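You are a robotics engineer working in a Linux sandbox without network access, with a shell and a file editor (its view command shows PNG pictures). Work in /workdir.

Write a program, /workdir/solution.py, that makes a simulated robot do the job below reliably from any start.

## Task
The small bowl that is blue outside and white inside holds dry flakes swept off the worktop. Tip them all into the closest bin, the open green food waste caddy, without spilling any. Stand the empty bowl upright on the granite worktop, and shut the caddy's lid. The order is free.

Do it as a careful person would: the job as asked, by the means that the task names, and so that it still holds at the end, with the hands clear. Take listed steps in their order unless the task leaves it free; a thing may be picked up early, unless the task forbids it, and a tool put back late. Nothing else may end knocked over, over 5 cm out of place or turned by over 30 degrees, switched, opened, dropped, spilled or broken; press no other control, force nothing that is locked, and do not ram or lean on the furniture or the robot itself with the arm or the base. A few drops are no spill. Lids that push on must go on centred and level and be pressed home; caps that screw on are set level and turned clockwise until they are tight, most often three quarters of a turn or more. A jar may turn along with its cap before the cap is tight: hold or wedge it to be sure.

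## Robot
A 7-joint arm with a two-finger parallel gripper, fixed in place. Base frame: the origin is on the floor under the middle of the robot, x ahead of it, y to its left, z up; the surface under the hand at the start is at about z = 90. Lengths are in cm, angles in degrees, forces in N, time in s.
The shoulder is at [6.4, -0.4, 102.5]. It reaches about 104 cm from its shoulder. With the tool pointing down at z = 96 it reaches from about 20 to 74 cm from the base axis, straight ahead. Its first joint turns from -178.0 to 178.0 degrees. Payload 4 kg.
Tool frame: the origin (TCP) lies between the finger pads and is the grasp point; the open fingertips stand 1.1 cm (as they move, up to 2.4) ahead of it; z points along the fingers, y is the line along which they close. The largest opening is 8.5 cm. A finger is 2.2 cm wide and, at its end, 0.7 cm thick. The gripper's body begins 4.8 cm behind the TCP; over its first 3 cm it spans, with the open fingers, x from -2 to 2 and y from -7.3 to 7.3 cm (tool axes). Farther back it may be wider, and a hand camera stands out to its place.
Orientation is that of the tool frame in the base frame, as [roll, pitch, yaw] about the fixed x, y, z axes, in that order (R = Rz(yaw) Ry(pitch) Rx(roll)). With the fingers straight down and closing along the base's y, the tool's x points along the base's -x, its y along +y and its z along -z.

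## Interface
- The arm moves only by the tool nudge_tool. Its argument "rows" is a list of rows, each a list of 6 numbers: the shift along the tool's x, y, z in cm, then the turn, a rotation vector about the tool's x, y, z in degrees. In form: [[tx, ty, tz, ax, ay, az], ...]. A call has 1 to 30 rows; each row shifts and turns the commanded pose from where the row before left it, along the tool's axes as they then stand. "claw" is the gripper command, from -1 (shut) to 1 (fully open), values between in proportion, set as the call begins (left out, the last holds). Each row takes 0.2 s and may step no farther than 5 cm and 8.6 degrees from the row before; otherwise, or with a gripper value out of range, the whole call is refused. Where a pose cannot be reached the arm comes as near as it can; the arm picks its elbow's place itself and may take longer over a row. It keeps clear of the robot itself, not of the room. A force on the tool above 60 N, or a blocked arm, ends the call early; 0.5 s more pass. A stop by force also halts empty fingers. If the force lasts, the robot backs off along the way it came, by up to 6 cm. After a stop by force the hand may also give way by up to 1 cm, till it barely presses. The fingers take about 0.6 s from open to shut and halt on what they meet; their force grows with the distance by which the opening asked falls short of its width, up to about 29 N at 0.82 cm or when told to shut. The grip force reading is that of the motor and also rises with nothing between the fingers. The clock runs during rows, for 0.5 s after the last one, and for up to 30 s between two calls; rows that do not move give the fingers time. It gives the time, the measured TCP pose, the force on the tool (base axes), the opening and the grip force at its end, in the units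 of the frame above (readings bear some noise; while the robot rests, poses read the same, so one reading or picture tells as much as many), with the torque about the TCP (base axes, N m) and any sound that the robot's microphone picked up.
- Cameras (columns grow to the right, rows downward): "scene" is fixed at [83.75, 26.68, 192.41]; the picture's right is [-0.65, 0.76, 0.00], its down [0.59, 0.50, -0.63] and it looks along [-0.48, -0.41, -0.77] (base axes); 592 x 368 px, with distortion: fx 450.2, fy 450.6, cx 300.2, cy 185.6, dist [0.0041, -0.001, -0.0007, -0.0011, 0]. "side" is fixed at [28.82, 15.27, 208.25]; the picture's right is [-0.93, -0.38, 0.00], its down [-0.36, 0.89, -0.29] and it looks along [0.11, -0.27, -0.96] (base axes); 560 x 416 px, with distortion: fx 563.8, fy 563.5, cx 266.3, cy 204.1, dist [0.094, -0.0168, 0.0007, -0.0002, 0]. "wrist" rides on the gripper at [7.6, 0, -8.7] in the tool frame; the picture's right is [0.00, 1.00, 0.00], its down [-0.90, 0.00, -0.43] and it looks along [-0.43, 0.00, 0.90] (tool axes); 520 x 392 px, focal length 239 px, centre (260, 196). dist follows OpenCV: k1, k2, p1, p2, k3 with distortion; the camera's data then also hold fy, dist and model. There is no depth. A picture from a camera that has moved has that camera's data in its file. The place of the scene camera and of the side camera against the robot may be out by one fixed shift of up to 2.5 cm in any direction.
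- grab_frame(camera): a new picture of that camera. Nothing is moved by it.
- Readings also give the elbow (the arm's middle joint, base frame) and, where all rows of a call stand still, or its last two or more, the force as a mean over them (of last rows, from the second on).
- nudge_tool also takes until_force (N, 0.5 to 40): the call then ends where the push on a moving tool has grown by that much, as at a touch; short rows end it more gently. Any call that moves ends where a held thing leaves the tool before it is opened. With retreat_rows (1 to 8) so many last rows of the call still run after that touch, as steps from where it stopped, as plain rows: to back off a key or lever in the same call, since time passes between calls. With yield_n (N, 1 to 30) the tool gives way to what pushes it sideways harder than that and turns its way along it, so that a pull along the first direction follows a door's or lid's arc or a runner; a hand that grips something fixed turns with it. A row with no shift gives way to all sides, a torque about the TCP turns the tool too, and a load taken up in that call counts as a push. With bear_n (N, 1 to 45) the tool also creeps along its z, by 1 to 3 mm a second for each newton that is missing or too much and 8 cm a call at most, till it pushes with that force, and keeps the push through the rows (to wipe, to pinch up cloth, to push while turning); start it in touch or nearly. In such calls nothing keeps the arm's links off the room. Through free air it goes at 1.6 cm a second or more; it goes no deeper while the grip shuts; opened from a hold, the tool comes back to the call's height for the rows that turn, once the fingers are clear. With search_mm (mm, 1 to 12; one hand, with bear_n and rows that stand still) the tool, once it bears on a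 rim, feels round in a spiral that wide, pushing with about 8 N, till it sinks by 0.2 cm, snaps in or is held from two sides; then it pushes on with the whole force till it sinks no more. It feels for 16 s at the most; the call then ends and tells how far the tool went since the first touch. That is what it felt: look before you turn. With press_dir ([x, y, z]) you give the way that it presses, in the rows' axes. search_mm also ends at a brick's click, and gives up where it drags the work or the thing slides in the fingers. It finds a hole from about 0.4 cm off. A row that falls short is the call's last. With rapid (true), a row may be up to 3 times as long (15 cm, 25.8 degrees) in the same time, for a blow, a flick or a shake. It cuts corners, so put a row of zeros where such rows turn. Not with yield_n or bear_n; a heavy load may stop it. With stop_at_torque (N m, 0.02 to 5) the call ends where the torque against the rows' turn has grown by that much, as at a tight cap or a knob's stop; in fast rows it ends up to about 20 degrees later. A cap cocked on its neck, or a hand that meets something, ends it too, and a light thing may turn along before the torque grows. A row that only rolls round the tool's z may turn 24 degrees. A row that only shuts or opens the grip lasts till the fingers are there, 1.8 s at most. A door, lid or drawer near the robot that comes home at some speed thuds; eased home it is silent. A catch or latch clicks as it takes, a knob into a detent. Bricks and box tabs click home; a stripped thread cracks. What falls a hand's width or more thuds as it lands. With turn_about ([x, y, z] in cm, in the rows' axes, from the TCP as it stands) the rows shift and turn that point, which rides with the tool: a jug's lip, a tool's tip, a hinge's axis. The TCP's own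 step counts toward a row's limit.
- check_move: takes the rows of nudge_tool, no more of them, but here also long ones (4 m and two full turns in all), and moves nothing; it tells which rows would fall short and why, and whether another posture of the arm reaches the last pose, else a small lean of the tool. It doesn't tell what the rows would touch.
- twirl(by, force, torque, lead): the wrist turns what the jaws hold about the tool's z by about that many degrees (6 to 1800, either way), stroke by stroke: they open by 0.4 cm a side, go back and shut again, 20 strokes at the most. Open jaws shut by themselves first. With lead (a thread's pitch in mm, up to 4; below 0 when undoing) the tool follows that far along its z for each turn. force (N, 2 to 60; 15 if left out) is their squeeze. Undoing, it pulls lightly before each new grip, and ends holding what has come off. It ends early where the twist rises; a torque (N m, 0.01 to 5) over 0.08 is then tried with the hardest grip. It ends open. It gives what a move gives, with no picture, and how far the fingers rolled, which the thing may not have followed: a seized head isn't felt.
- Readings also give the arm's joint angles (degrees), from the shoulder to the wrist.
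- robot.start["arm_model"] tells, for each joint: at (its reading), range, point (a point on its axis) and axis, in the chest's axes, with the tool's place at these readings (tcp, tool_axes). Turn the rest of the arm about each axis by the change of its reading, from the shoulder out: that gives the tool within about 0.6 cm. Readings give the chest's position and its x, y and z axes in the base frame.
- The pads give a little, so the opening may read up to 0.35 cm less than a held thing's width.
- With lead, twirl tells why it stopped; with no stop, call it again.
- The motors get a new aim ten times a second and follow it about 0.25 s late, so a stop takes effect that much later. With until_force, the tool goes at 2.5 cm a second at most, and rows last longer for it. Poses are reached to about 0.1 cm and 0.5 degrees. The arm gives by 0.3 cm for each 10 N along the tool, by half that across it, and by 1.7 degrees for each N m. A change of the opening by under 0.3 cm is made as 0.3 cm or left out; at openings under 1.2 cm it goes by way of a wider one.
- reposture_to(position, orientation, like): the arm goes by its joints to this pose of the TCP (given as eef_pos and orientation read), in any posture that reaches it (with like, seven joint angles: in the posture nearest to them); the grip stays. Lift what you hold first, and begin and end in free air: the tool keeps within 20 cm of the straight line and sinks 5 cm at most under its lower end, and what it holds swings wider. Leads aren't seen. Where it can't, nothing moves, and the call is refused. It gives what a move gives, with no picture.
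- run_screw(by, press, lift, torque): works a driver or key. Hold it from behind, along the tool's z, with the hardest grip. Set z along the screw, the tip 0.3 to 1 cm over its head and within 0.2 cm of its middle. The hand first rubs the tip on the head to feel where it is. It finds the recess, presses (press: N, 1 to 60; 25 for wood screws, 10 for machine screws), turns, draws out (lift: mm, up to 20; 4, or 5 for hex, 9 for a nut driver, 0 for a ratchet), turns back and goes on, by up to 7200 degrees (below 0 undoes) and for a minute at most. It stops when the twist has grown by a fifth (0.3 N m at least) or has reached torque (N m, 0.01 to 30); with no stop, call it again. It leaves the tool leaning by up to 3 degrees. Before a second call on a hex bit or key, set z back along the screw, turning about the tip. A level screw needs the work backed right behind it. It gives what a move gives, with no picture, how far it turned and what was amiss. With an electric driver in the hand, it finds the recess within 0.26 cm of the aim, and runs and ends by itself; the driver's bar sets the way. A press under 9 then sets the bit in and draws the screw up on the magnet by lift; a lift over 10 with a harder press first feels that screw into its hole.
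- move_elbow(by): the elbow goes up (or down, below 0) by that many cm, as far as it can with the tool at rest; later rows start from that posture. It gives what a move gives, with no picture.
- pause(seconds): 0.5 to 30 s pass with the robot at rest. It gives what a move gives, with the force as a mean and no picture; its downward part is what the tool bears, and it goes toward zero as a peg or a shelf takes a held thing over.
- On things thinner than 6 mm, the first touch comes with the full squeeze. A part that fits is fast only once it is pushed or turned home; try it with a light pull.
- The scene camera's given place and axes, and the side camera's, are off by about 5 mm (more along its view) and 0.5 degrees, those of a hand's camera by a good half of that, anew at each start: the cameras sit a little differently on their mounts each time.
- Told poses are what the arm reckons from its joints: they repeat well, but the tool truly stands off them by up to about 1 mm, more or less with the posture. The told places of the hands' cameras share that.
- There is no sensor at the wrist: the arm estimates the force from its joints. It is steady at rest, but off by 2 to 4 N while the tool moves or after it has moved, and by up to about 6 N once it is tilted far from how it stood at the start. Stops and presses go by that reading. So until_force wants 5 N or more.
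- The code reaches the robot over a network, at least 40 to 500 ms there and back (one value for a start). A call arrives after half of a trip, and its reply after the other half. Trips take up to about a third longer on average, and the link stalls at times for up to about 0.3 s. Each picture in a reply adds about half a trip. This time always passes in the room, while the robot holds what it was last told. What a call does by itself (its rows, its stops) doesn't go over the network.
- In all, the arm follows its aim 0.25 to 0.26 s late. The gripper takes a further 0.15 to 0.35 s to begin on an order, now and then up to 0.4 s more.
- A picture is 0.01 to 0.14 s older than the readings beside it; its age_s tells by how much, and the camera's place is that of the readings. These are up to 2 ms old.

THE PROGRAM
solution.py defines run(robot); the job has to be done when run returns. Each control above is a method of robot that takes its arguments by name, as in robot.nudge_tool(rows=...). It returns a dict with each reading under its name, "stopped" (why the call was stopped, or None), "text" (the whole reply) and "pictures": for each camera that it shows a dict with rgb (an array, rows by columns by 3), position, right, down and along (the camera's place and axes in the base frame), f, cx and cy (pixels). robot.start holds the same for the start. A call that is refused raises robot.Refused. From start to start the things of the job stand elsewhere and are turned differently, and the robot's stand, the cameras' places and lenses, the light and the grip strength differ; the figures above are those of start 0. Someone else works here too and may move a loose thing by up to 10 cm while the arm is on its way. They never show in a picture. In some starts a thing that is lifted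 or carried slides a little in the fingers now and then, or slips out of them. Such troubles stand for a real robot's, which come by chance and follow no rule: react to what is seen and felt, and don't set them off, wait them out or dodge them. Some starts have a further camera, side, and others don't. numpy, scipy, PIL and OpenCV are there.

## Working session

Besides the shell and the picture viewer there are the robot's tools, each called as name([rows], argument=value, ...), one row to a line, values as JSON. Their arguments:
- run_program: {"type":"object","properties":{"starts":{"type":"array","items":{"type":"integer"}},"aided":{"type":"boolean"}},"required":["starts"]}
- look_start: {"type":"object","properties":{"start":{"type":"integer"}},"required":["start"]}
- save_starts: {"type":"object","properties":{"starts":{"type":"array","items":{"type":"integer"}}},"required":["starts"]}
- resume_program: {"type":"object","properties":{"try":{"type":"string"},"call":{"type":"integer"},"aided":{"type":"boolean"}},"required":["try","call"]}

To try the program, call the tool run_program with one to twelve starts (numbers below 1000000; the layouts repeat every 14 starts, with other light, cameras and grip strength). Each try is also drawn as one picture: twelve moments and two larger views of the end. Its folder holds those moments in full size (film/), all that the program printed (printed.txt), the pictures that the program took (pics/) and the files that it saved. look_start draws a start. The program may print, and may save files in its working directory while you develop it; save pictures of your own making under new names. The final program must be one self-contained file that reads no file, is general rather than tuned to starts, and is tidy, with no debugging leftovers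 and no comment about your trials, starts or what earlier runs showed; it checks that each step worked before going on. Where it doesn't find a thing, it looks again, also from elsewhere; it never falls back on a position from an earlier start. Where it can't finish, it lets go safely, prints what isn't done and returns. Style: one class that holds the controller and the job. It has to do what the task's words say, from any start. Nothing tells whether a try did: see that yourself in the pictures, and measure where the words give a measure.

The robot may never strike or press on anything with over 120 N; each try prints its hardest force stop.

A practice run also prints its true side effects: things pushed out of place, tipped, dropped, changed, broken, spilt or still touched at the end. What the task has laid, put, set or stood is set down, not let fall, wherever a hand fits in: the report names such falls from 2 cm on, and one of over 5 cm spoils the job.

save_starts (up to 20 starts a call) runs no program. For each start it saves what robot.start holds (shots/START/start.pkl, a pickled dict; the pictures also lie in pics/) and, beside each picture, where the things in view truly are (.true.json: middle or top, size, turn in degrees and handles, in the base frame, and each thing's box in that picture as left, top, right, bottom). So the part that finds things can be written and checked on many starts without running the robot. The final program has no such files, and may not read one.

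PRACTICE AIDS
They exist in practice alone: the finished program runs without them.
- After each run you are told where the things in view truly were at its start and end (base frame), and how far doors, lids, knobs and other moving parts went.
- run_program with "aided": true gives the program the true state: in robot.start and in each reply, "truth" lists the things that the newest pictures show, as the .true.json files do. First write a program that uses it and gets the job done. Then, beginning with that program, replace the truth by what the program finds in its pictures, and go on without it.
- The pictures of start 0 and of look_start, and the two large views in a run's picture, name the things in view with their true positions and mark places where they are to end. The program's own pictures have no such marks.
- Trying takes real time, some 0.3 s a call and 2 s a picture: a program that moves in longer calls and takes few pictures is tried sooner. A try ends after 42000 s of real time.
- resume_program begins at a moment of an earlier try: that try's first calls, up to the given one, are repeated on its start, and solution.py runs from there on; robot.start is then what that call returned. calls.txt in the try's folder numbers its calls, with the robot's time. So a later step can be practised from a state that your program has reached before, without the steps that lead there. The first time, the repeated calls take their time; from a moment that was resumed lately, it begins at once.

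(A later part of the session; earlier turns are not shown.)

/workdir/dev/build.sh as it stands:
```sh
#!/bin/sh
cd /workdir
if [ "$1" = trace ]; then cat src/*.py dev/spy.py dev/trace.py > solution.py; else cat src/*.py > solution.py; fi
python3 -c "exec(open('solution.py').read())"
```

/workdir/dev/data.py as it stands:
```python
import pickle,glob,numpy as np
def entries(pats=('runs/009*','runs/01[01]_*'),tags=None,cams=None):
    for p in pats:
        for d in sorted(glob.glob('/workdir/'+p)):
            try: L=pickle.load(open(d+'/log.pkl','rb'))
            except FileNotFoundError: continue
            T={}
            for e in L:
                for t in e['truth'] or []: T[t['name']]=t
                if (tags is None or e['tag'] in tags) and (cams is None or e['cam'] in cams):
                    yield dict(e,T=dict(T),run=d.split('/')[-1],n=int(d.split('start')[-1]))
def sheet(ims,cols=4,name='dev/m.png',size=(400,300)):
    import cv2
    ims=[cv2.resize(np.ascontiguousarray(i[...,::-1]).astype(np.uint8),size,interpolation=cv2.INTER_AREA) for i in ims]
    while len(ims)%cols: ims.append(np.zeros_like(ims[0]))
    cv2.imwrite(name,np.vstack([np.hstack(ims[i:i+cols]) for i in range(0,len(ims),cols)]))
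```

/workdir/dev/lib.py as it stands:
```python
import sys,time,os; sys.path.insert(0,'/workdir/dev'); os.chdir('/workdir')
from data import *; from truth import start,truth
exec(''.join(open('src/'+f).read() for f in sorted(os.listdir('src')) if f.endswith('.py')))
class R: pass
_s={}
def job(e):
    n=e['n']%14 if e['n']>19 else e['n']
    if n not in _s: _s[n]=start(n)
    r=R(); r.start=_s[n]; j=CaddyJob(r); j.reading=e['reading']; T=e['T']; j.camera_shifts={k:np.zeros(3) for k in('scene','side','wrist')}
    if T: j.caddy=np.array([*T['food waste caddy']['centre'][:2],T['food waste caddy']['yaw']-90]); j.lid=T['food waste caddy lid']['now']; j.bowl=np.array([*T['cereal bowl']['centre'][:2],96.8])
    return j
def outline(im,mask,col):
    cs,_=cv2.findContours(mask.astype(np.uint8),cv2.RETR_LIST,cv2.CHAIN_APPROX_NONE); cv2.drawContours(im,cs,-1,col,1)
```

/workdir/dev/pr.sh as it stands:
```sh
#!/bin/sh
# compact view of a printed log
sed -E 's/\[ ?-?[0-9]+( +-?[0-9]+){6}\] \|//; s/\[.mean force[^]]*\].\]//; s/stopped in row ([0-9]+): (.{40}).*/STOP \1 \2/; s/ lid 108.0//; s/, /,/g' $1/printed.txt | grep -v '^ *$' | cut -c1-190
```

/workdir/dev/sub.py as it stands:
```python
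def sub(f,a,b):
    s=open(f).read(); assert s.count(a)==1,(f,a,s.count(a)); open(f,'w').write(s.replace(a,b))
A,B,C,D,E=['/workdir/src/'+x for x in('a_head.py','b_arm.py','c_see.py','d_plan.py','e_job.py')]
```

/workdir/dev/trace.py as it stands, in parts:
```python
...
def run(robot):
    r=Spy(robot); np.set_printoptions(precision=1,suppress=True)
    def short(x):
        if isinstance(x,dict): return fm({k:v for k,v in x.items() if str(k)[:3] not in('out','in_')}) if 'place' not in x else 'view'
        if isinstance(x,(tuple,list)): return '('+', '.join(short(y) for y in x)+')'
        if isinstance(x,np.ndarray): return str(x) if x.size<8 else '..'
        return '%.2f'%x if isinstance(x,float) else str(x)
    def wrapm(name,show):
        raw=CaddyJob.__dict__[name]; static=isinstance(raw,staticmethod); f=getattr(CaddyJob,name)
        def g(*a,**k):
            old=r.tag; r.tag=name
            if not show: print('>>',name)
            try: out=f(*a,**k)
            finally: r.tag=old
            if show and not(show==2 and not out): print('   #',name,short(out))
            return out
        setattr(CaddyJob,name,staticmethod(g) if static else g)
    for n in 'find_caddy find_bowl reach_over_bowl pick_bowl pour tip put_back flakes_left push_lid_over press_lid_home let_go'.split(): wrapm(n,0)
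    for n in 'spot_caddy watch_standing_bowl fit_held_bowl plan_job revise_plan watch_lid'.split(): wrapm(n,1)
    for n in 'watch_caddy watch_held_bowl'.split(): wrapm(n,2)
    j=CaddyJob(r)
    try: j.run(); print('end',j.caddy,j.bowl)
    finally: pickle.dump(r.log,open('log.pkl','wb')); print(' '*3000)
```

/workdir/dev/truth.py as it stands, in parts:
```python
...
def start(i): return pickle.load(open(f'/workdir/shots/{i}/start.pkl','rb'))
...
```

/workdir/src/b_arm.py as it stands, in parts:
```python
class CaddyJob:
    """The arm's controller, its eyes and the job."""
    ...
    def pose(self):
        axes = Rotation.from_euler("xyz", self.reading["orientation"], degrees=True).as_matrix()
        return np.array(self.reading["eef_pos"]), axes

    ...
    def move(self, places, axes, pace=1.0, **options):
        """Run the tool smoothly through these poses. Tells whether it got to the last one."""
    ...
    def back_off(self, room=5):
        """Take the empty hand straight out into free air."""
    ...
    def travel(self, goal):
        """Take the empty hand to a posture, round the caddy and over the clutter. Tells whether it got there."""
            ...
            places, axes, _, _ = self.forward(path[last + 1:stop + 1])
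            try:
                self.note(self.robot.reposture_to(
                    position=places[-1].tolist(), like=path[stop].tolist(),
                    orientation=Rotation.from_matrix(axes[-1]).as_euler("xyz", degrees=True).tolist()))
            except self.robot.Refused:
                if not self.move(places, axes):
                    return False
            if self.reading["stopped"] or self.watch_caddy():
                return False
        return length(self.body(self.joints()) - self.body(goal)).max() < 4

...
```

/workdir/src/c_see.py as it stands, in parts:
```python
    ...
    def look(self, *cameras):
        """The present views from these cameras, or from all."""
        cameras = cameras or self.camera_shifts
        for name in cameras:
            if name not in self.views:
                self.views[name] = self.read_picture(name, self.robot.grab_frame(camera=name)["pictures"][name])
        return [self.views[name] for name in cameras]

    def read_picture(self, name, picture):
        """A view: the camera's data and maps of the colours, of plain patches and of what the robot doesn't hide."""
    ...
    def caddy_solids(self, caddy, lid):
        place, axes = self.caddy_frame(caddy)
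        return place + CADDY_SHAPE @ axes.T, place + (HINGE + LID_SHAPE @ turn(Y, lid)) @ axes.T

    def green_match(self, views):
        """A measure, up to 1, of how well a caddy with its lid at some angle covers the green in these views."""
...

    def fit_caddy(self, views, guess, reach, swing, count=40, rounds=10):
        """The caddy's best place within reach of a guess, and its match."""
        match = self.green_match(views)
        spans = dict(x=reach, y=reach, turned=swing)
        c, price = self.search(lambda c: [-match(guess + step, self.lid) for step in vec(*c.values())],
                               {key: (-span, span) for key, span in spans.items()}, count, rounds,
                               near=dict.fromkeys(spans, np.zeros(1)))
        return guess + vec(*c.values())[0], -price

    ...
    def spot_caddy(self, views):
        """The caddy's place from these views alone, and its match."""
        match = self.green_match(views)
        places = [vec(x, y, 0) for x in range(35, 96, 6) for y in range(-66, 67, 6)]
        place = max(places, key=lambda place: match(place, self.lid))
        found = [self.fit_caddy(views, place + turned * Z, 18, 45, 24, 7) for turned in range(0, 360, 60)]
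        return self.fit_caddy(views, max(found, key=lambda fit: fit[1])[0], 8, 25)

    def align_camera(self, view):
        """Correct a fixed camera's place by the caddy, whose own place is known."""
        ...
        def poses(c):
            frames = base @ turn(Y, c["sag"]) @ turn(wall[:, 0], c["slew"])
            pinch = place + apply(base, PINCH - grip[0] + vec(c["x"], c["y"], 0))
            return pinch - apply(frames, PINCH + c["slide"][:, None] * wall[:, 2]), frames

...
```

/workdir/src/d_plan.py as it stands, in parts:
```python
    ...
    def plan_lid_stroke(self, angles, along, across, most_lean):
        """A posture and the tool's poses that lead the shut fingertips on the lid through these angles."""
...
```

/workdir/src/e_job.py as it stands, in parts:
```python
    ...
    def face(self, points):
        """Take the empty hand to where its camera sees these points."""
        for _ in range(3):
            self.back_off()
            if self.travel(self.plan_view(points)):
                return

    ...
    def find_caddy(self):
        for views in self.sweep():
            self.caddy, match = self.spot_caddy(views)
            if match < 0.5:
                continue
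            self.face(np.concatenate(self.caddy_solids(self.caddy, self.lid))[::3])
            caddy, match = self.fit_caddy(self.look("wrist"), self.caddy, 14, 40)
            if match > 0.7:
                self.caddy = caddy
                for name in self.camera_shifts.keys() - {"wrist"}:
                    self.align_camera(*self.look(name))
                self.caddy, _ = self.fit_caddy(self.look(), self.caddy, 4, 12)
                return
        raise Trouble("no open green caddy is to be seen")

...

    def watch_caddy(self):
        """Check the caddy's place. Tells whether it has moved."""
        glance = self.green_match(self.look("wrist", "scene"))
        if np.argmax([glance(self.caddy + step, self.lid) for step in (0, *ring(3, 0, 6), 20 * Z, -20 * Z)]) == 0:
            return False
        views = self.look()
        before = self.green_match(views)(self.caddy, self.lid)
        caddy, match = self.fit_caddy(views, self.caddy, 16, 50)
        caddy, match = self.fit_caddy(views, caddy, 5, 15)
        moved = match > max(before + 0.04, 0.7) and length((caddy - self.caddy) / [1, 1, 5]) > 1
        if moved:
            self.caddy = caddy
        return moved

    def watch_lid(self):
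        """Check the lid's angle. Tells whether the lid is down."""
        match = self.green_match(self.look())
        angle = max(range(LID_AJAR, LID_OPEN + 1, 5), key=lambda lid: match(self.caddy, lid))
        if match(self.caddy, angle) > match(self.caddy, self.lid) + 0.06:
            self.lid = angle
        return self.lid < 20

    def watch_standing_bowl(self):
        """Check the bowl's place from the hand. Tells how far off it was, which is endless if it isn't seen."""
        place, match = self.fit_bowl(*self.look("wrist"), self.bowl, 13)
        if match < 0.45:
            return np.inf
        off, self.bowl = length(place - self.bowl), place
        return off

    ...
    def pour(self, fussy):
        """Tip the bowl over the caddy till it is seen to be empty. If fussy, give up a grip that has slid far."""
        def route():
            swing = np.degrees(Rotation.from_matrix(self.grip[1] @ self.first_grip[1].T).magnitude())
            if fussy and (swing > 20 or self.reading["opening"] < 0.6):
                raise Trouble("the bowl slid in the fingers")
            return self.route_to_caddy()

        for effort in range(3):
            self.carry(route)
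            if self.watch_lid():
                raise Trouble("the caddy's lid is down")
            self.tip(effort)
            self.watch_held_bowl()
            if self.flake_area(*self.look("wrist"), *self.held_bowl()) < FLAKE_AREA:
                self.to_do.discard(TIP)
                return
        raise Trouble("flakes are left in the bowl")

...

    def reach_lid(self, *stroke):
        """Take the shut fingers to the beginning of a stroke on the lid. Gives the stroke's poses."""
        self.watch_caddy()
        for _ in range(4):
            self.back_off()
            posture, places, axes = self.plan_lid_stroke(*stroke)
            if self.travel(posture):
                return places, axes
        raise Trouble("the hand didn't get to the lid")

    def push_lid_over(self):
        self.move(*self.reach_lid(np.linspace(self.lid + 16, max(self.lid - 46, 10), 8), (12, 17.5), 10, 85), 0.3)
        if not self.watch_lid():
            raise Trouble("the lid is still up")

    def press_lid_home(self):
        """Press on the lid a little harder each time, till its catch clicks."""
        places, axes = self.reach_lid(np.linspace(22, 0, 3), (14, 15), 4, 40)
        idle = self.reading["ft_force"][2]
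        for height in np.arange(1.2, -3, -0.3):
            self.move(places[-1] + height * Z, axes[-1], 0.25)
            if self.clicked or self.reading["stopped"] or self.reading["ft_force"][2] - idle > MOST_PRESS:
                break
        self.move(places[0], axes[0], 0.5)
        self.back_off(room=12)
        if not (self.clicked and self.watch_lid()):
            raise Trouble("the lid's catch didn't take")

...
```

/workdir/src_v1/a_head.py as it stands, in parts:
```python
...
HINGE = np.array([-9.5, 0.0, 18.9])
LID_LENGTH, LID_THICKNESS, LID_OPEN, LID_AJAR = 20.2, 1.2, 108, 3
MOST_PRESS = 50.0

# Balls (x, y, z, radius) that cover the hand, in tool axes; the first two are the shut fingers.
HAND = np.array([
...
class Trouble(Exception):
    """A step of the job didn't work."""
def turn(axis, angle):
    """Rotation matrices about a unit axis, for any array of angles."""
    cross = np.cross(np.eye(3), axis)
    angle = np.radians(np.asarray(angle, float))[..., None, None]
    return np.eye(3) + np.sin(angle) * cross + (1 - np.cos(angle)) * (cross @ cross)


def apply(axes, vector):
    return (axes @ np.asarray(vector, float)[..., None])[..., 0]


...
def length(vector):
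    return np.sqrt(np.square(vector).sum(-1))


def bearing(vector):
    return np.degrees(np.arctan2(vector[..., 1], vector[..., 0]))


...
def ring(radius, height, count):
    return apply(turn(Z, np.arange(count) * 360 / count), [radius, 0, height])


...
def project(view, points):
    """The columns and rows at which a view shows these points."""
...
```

```bash
cd /workdir && dev/pr.sh runs/025_start2 | sed -E 's/F \[[^]]*\] //' | grep -v fit_held | cut -c1-130 | head -100; dev/pr.sh runs/025_start0 | sed -n '/>> pour/,/>> put_back/p'
```

```text
MODE slip
>> find_caddy
   # spot_caddy ([59.5 -8.6 -9.5],0.87)
  nudge 2.8 [27.47,-17.7,112.91] op 8.5 0.1  bowl [61.6,-40.3,93.4] 0  
  repos 4.9 [41.56,-33.18,116.92] op 8.5 0.0  bowl [61.6,-40.3,93.4] 0  
  repos 6.8 [44.28,-28.46,129.86] op 8.5 0.0 [  -5    4   30   65    6   82 -141] | bowl [61.6,-40.3,93.4] 0  
  repos 9.0 [39.72,-5.94,138.68] op 8.5 0.0 [   7   -8   16   56   -1  100 -140] | bowl [61.6,-40.3,93.4] 0  
>> find_bowl
>> reach_over_bowl
   # plan_job (side=-1.0 heading=87 slant=21 swivel=-2.2 lip=-15 twist=4.6 veer=1.8 hover=1.1 gap=5.0 aim_x=-0.1 aim_y=0.1 round=5
  nudge 22.3 [39.72,-5.94,138.69] op 3.95 0.0 [   6   -8   16   56   -2  101 -140] | bowl [61.6,-40.3,93.4] 0  
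  repos 25.8 [51.06,-14.28,135.63] op 3.95 0.0 [   1    3   25   56   -8   86 -100] | bowl [61.6,-40.3,93.4] 0  
  repos 29.3 [55.12,-26.75,129.73] op 3.95 0.0  bowl [61.6,-40.3,93.4] 0  
  repos 32.4 [54.98,-41.86,114.65] op 3.95 0.0  bowl [61.6,-40.3,93.4] 0  
   # watch_standing_bowl 0.48
>> pick_bowl
  nudge 34.9 [52.87,-42.38,101.39] op 3.95 0.2  bowl [61.6,-40.3,93.4] 0  
   # watch_standing_bowl 0.36
  nudge 37.3 [54.48,-41.74,95.61] op 3.95 0.2  bowl [61.6,-40.3,93.4] 0  
   # watch_standing_bowl 0.16
  nudge 39.0 [54.43,-41.74,95.65] op 1.23 25.7  bowl [61.5,-40.0,93.6] 3  
  nudge 40.3 [54.43,-41.75,96.87] op 1.23 25.9  bowl [61.5,-40.1,94.8] 3  
  nudge 41.6 [54.41,-41.78,96.91] op 2.97 0.0  bowl [61.3,-40.1,93.4] 0  
  nudge 43.2 [54.37,-41.76,102.88] op 2.97 0.0  bowl [61.3,-40.1,93.4] 0  
  nudge 44.7 [54.36,-41.76,102.85] op 0.0 20.5  bowl [61.3,-40.1,93.4] 0  
Setback: the bowl slipped out of the fingers.
>> flakes_left
   # watch_standing_bowl 0.45
>> reach_over_bowl
  nudge 46.9 [54.09,-41.51,117.87] op 0.0 21.1  bowl [61.3,-40.1,93.4] 0  
   # plan_job (side=-1.0 heading=83 slant=19 swivel=-2.9 lip=-13 twist=9.7 veer=-1.1 hover=1.2 gap=5.0 aim_x=0.0 aim_y=-0.1 round=
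  nudge 56.1 [54.11,-41.48,117.85] op 3.99 0.0  bowl [61.3,-40.1,93.4] 0  
  repos 57.6 [54.51,-41.73,114.71] op 3.99 0.2  bowl [61.3,-40.1,93.4] 0  
   # watch_standing_bowl 0.61
>> pick_bowl
  nudge 60.4 [52.54,-42.33,101.26] op 3.99 0.0  bowl [61.3,-40.1,93.4] 0  
   # watch_standing_bowl 0.59
  nudge 62.8 [54.12,-41.91,95.68] op 3.99 0.1  bowl [61.3,-40.1,93.4] 0  
   # watch_standing_bowl 0.16
  nudge 64.3 [54.13,-41.86,95.64] op 1.23 25.6  bowl [61.1,-39.9,93.5] 2  
  nudge 67.1 [54.56,-41.57,114.73] op 1.23 26.0  bowl [61.5,-39.7,112.7] 3  
>> pour
   # revise_plan 1.54
  nudge 71.0 [56.11,-24.05,120.71] op 1.23 25.8  bowl [57.4,-16.9,118.6] 3  
   # watch_lid False
>> tip
  nudge 74.7 [58.87,-18.42,126.88] op 1.23 26.0 [  9  31  20  36  29 102  18] | bowl [58.2,-16.3,119.7] 57  
  nudge 79.7 [63.15,-1.04,124.77] op 1.23 25.9  bowl [60.8,-7.2,121.1] 132  
  nudge 81.1 [63.11,-1.17,124.8] op 1.23 25.6  bowl [60.7,-7.3,121.2] 132  
  nudge 85.8 [56.08,-24.04,120.82] op 1.23 25.8  bowl [57.4,-16.9,118.6] 2  
>> put_back
   # revise_plan 1.45
  nudge 89.4 [54.65,-41.47,114.29] op 1.23 25.6  bowl [61.6,-39.6,112.2] 3  
  nudge 92.2 [54.2,-41.8,98.08] op 1.23 25.5  bowl [61.2,-39.9,96.0] 2  
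  nudge 95.4 [54.08,-41.86,95.65] op 1.23 25.9  bowl [61.1,-39.9,93.5] 2 STOP 13 the force on the tool changed by as much
  nudge 97.2 [54.15,-41.77,95.68] op 3.95 0.0  bowl [61.3,-39.9,93.4] 0  
  nudge 100.1 [54.56,-41.48,114.7] op 3.95 0.0  bowl [61.3,-39.9,93.4] 0  
>> flakes_left
   # watch_standing_bowl 0.57
  nudge 101.8 [54.58,-41.48,114.66] op 0.0 21.4  bowl [61.3,-39.9,93.4] 0  
   # watch_lid False
>> push_lid_over
  repos 105.8 [62.41,12.91,137.04] op 0.0 20.9  bowl [61.3,-39.9,93.4] 0  
  repos 109.1 [30.33,32.8,129.69] op 0.0 21.0  bowl [61.3,-39.9,93.4] 0  
  repos 113.8 [39.37,-4.55,121.6] op 0.0 20.9 [  6 -25  -5 110  26  58 -28] | bowl [61.3,-39.9,93.4] 0  
  nudge 118.5 [55.47,-7.29,125.0] op 0.0 21.0 [  6  -3   3  89  23  54 -18] | bowl [61.3,-39.9,93.4] 0 lid 2.6  
   # watch_lid False
Setback: the lid is still up.
   # watch_lid False
>> push_lid_over
  nudge 121.4 [65.37,-17.33,140.03] op 0.0 20.7  bowl [61.3,-39.9,93.4] 0 lid 2.6  
  repos 124.2 [49.2,-15.97,145.94] op 0.0 20.9  bowl [61.3,-39.9,93.4] 0 lid 2.6  
  repos 126.8 [28.86,-20.37,123.01] op 0.0 21.1 [  4 -13  38  83   4  94  -5] | bowl [61.3,-39.9,93.4] 0 lid 2.6  
  repos 130.3 [39.24,-5.64,121.53] op 0.0 21.4 [  9 -28  10 110  10  54 -11] | bowl [61.3,-39.9,93.4] 0 lid 2.6  
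   # watch_caddy True
  nudge 133.1 [29.2,-15.66,121.55] op 0.0 20.7  bowl [61.3,-39.9,93.4] 0 lid 2.6  
  repos 136.0 [36.28,2.15,119.54] op 0.0 20.7  bowl [61.3,-39.9,93.4] 0 lid 2.6  
   # watch_caddy True
  repos 139.9 [49.92,17.59,126.72] op 0.0 21.0  bowl [61.3,-39.9,93.4] 0 lid 2.6  
  repos 142.3 [58.83,18.33,119.98] op 0.0 21.0  bowl [61.3,-39.9,93.4] 0 lid 2.6  
  repos 144.2 [61.06,10.75,120.43] op 0.0 20.8  bowl [61.3,-39.9,93.4] 0 lid 2.6  
   # watch_caddy True
  nudge 146.8 [51.04,20.75,120.42] op 0.0 20.9  bowl [61.3,-39.9,93.4] 0 lid 2.6  
  repos 148.7 [57.5,21.0,120.45] op 0.0 20.9  bowl [61.3,-39.9,93.4] 0 lid 2.6  
  repos 150.6 [58.59,22.74,119.3] op 0.0 21.1  bowl [61.3,-39.9,93.4] 0 lid 2.6  
  repos 152.6 [67.75,11.03,119.9] op 0.0 21.2  bowl [61.3,-39.9,93.4] 0 lid 2.6  
  nudge 157.1 [57.37,0.66,123.38] op 0.0 21.1  bowl [61.3,-39.9,93.4] 0 lid 2.6  
   # watch_lid True
>> press_lid_home
   # watch_caddy True
  repos 160.0 [53.77,-7.96,123.1] op 0.0 20.7  bowl [61.3,-39.9,93.4] 0 lid 2.6  
  repos 162.4 [55.63,-6.39,121.43] op 0.0 21.3  bowl [61.3,-39.9,93.4] 0 lid 2.6  
  repos 164.7 [56.55,-7.86,117.95] op 0.0 21.4  bowl [61.3,-39.9,93.4] 0 lid 2.6  
  nudge 167.2 [54.5,-7.58,113.8] op 0.0 21.1  bowl [61.3,-39.9,93.4] 0 lid 2.6  
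  nudge 168.4 [54.51,-7.6,113.4] op 0.0 21.0  bowl [61.3,-39.9,93.4] 0 lid 2.6  
  nudge 169.7 [54.5,-7.61,113.17] op 0.0 20.9  bowl [61.3,-39.9,93.4] 0 lid 2.6  
  nudge 170.9 [54.48,-7.63,112.88] op 0.0 21.0  bowl [61.3,-39.9,93.4] 0 lid 2.6  
  nudge 172.3 [54.51,-7.64,112.8] op 0.0 21.2  bowl [61.3,-39.9,93.4] 0 lid 2.4  
  nudge 173.7 [54.52,-7.66,112.76] op 0.0 20.9  bowl [61.3,-39.9,93.4] 0 lid 2.1  
  nudge 174.9 [54.52,-7.61,112.69] op 0.0 20.7  bowl [61.3,-39.9,93.4] 0 lid 1.8  
>> pour
   # revise_plan 1.56
  nudge 45.1 [51.84,-11.09,120.85] F [-2.7,-0.8,-3.2] op 1.29 28.8  bowl [50.1,-4.0,118.6] 1  
   # fit_held_bowl (([-7.1  0.4 -1.2],..),0.74)
   # watch_lid False
>> tip
  nudge 51.5 [52.59,5.86,126.86] F [-2.0,-2.5,-2.0] op 1.11 28.7  bowl [51.0,1.8,120.3] 98  
  nudge 55.4 [51.89,-11.24,120.82] F [-1.9,0.9,-1.0] op 1.05 29.0  bowl [50.5,-3.8,118.3] 6  
   # fit_held_bowl (([-7.   0.4 -1. ],..),0.77)
   # revise_plan 1.00
   # watch_lid False
>> tip
  nudge 58.9 [52.7,-4.73,125.97] F [-1.3,-1.3,-1.4] op 1.05 29.2  bowl [51.0,-3.1,118.3] 54  
   # fit_held_bowl (([-7.4  0.4 -0.3],..),0.80)
  nudge 63.9 [51.5,12.86,123.52] F [-2.3,-1.7,0.6] op 1.08 29.0  bowl [50.4,6.5,119.2] 118  
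  nudge 65.3 [51.55,12.76,123.57] F [1.2,-0.3,0.3] op 1.08 29.0  bowl [50.5,6.7,119.1] 115  
  nudge 69.9 [51.96,-11.17,120.71] F [-0.2,-1.9,-4.2] op 1.05 29.2  bowl [51.0,-3.6,117.9] 11  
   # fit_held_bowl (([-7.8  0.4 -0.2],..),0.70)
   # watch_held_bowl True
>> put_back
```

View /workdir/runs/025_start2/film.png

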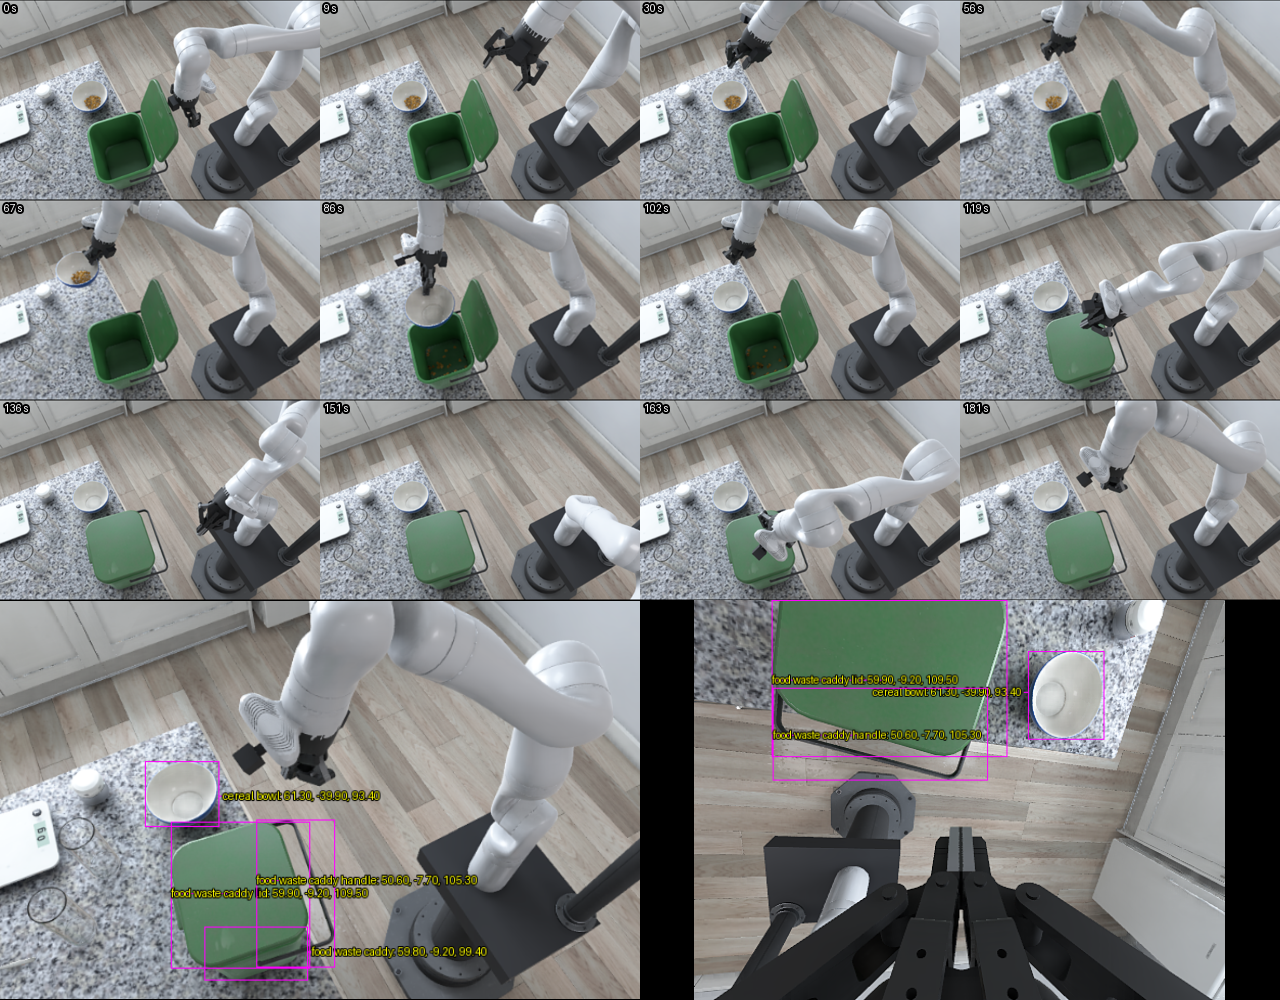

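```bash
cd /workdir && export OMP_NUM_THREADS=1 OPENBLAS_NUM_THREADS=1; python3 - <<'EOF'
exec(open('/workdir/dev/sub.py').read())
s=open(E).read()
a=s.index('    def watch_caddy(self):'); b=s.index('    def watch_standing_bowl')
s=s[:a]+'''    def watch_caddy(self):
        """Check where the caddy stands and whether its lid is up. Tells whether either has changed."""
        known, flipped = (self.caddy, self.lid), (self.caddy, LID_OPEN + LID_DOWN - self.lid)
        rivals = [flipped] + [(self.caddy + step, self.lid) for step in (*ring(3, 0, 6), 20 * Z, -20 * Z)]
        match = self.green_match(self.look("wrist", "scene"))
        if match(*known) > max(match(*rival) for rival in rivals):
            return False
        match = self.green_match(self.look())
        ranking = [(match(*known) + DOUBT, known), (match(*flipped), flipped)]
        for lid in (LID_OPEN, LID_DOWN):
            caddy, _ = self.fit_caddy(match, lid, self.caddy, 16, 50)
            caddy, score = self.fit_caddy(match, lid, caddy, 5, 15)
            if score > 0.7 and length((caddy - self.caddy) / [1, 1, 5]) > 1:
                ranking.append((score - DOUBT * (lid != self.lid), (caddy, lid)))
        best = max(ranking, key=lambda entry: entry[0])[1]
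        self.caddy, self.lid = best
        return best is not known

'''+s[b:]
open(E,'w').write(s)
sub(A,'LID_OPEN, LID_AJAR =','LID_OPEN, LID_DOWN =')
sub(A,'''MOST_PRESS = 50.0
''','''MOST_PRESS = 50.0
DOUBT = 0.04                        # by so much a change has to fit the pictures better to be believed
''')
sub(C,'''    def fit_caddy(self, views, guess, reach, swing, count=40, rounds=10):
        """The caddy's best place within reach of a guess, and its match."""
        match = self.green_match(views)
''','''    def fit_caddy(self, match, lid, guess, reach, swing, count=40, rounds=10):
        """The caddy's best place within reach of a guess, and its score."""
''')
sub(C,'-match(guess + step, self.lid)','-match(guess + step, lid)')
sub(C,'''        """The caddy's place from these views alone, and its match."""''','''        """The open caddy's place from these views alone, and its score."""''')
sub(C,'''match(place, self.lid))
        found = [self.fit_caddy(views, place + turned * Z, 18, 45, 24, 7) for turned in range(0, 360, 60)]
        return self.fit_caddy(views, max''','''match(place, LID_OPEN))
        found = [self.fit_caddy(match, LID_OPEN, place + turned * Z, 18, 45, 24, 7) for turned in range(0, 360, 60)]
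        return self.fit_caddy(match, LID_OPEN, max''')
sub(E,'''            self.caddy, match = self.spot_caddy(views)
            if match < 0.5:
                continue
            self.face(np.concatenate(self.caddy_solids(self.caddy, self.lid))[::3])
            caddy, match = self.fit_caddy(self.look("wrist"), self.caddy, 14, 40)
            if match > 0.7:
                self.caddy = caddy
''','''            self.caddy, score = self.spot_caddy(views)
            self.lid = LID_OPEN
            if score < 0.5:
                continue
            self.face(np.concatenate(self.caddy_solids(self.caddy, LID_OPEN))[::3])
            caddy, score = self.fit_caddy(self.green_match(self.look("wrist")), LID_OPEN, self.caddy, 14, 40)
            if score > 0.7:
                self.caddy, self.lid = caddy, LID_OPEN
''')
sub(E,'self.fit_caddy(self.look(), self.caddy, 4, 12)','self.fit_caddy(self.green_match(self.look()), LID_OPEN, caddy, 4, 12)')
sub(E,'''            if self.watch_lid():
                raise Trouble("the caddy's lid is down")''','''            if self.lid == LID_DOWN:
                raise Trouble("the caddy's lid is down")''')
sub(E,'''        """Take the shut fingers to the beginning of a stroke on the lid. Gives the stroke's poses."""
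        self.watch_caddy()
        for _ in range(4):
            self.back_off()
            posture, places, axes = self.plan_lid_stroke(*stroke)
            if self.travel(posture):
                return places, axes
        raise Trouble("the hand didn't get to the lid")
''','''        """Take the shut fingers to the beginning of a stroke on the lid. Gives the stroke's poses."""
        self.back_off()
        posture, places, axes = self.plan_lid_stroke(**stroke)
        if not self.travel(posture):
            raise Trouble("the hand had to stop on its way to the lid")
        return places, axes
''')
sub(E,'def reach_lid(self, *stroke):','def reach_lid(self, **stroke):')
sub(E,'''        self.move(*self.reach_lid(np.linspace(self.lid + 16, max(self.lid - 46, 10), 8), (12, 17.5), 10, 85), 0.3)
        if not self.watch_lid():
            raise Trouble("the lid is still up")
''','''        """Push the lid from behind till it is well past upright and sinks by itself."""
        stroke = self.reach_lid(angles=np.linspace(LID_OPEN + 16, 62, 8), along=(12, 17.5), across=10, most_lean=85)
        if self.move(*stroke, 0.3):
            self.lid = LID_DOWN
        self.watch_caddy()
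        if self.lid == LID_OPEN:
            raise Trouble("the lid is still up")
''')
sub(E,'self.reach_lid(np.linspace(22, 0, 3), (14, 15), 4, 40)','self.reach_lid(angles=np.linspace(22, 0, 3), along=(14, 15), across=4, most_lean=40)')
sub(E,'''        if not (self.clicked and self.watch_lid()):
''','''        self.watch_caddy()
        if self.lid == LID_OPEN or not self.clicked:
''')
sub(E,'''        for _ in range(3):
            try:
                if not self.watch_lid():
''','''        for _ in range(5):
            try:
                self.watch_caddy()
                if self.lid == LID_OPEN:
''')
EOF
sed -i 's/ revise_plan watch_lid/ revise_plan/' dev/trace.py; grep -n "watch_lid\|LID_AJAR" src/*; grep -B3 -A3 REFUSED runs/025_start4/printed.txt | cut -c1-150
cat > dev/t7.py <<'EOF'
# replay watch_caddy on logged moments: true state, wrong lid, wrong place; with and without the side camera
exec(open('/workdir/dev/lib.py').read())
import collections
g=np.random.default_rng(1); M=collections.defaultdict(dict)
for e in entries(sys.argv[1:]): M[e['run'],e['reading']['time_s']][e['cam']]=e
res=collections.Counter(); shifts={}
for (run_,t),es in M.items():
    if not {'wrist','scene'}<=set(es): continue
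    e=es['scene']; j=job(e); true=j.caddy.copy(); lid=LID_OPEN if j.lid>50 else LID_DOWN; j.lid=lid
    j.camera_shifts={'wrist':np.zeros(3),'scene':shifts.get(run_,np.zeros(3))}
    j.views={k:j.read_picture(k,es[k]['pic']) for k in j.camera_shifts}
    if run_ not in shifts: j.align_camera(j.views['scene']); shifts[run_]=j.camera_shifts['scene']
    b=e['T']['cereal bowl']
    if b['centre'][2]>96:
        p,A=j.pose(); m=b['centre']+3.4*Z; F=turn(Z,bearing(m-p)); j.grip=((p-m)@F,F.T@A)
    for case in ('same','lid','moved'):
        j.caddy=true+(apply(turn(Z,g.uniform(0,360)),g.uniform(4,10)*X)+g.uniform(-15,15)*Z)*(case=='moved'); j.lid=111-lid if case=='lid' else lid
        j.watch_caddy(); ok=j.lid==lid and length((j.caddy-true)/[1,1,5])<2.5; res[case,ok]+=1
        if not ok: print(run_,t,case,lid,'->',j.lid,(j.caddy-true).round(1),'held' if j.grip else '')
print(res)
EOF
(python3 dev/t7.py 'runs/024_start12[2-7]' > /tmp/a.txt 2>&1 & python3 dev/t7.py 'runs/024_start12[89]' 'runs/024_start13?' runs/025_start7 > /tmp/b.txt 2>&1; wait); cat /tmp/a.txt /tmp/b.txt
```

```text
   # watch_lid False
>> push_lid_over
  repos 113.6 [50.49, -27.74, 136.72] F [0.3, 4.7, -0.8] op 0.0 22.2 [ 0 17 26 40 20 94 -9] | bowl [65.9, -33.9, 93.4] 0 lid 108.0  
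REFUSED reposture_to it found no way there; nothing moved
  nudge 120.3 [70.17, 53.86, 134.3] F [1.3, 2.0, 3.3] op 0.0 22.2 [61 49 19 26 52 55 11] | bowl [65.9, -33.9, 93.4] 0 lid 108.0  
  repos 124.1 [58.22, 34.15, 119.06] F [0.3, 5.5, 3.1] op 0.0 21.7 [ 66  55  24  32  53 104  35] | bowl [65.9, -33.9, 93.4] 0 lid 108.0  
  nudge 128.4 [55.74, 20.75, 122.22] F [-0.5, 5.0, -0.1] op 0.0 21.8 [67 33 23 70 59 92 23] | bowl [65.9, -33.9, 93.4] 0 lid 2.6  
024_start127 83.0 lid 108 -> 3 [0. 0. 0.] 
024_start127 86.3 lid 108 -> 3 [0. 0. 0.] 
Counter({('same', np.True_): 118, ('moved', np.True_): 118, ('lid', np.True_): 116, ('lid', False): 2})
Counter({('same', np.True_): 127, ('lid', np.True_): 127, ('moved', np.True_): 127})
```

```bash
cd /workdir && export OMP_NUM_THREADS=1; python3 - <<'EOF'
exec(open('/workdir/dev/lib.py').read())
ims=[]
for n in (4,13,11,6,10,12):
    r=R(); r.start=start(n); j=CaddyJob(r); p=r.start['pictures']['scene']; v=j.read_picture('scene',p); im=np.ascontiguousarray(p['rgb']).astype(np.uint8)
    for rad in (80,100):
        pts=project(v,ring(rad,90,90)[np.r_[-17:18]]+[6.4,0,0]); cv2.polylines(im,[pts.astype(np.int32)],False,(255,0,0),1)
    cv2.putText(im,str(n),(5,20),0,.7,(255,0,0),2); ims.append(im)
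sheet(ims,3,size=(560,360))
EOF
```

```text
(no output)
```

View /workdir/dev/m.png

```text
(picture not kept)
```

```bash
cd /workdir && dev/build.sh trace && cat >> solution.py <<'EOF'

_run2=run
def run(robot):
    robot.start['pictures'].pop('side',None); _run2(robot)
EOF
```

```text
(no output)
```

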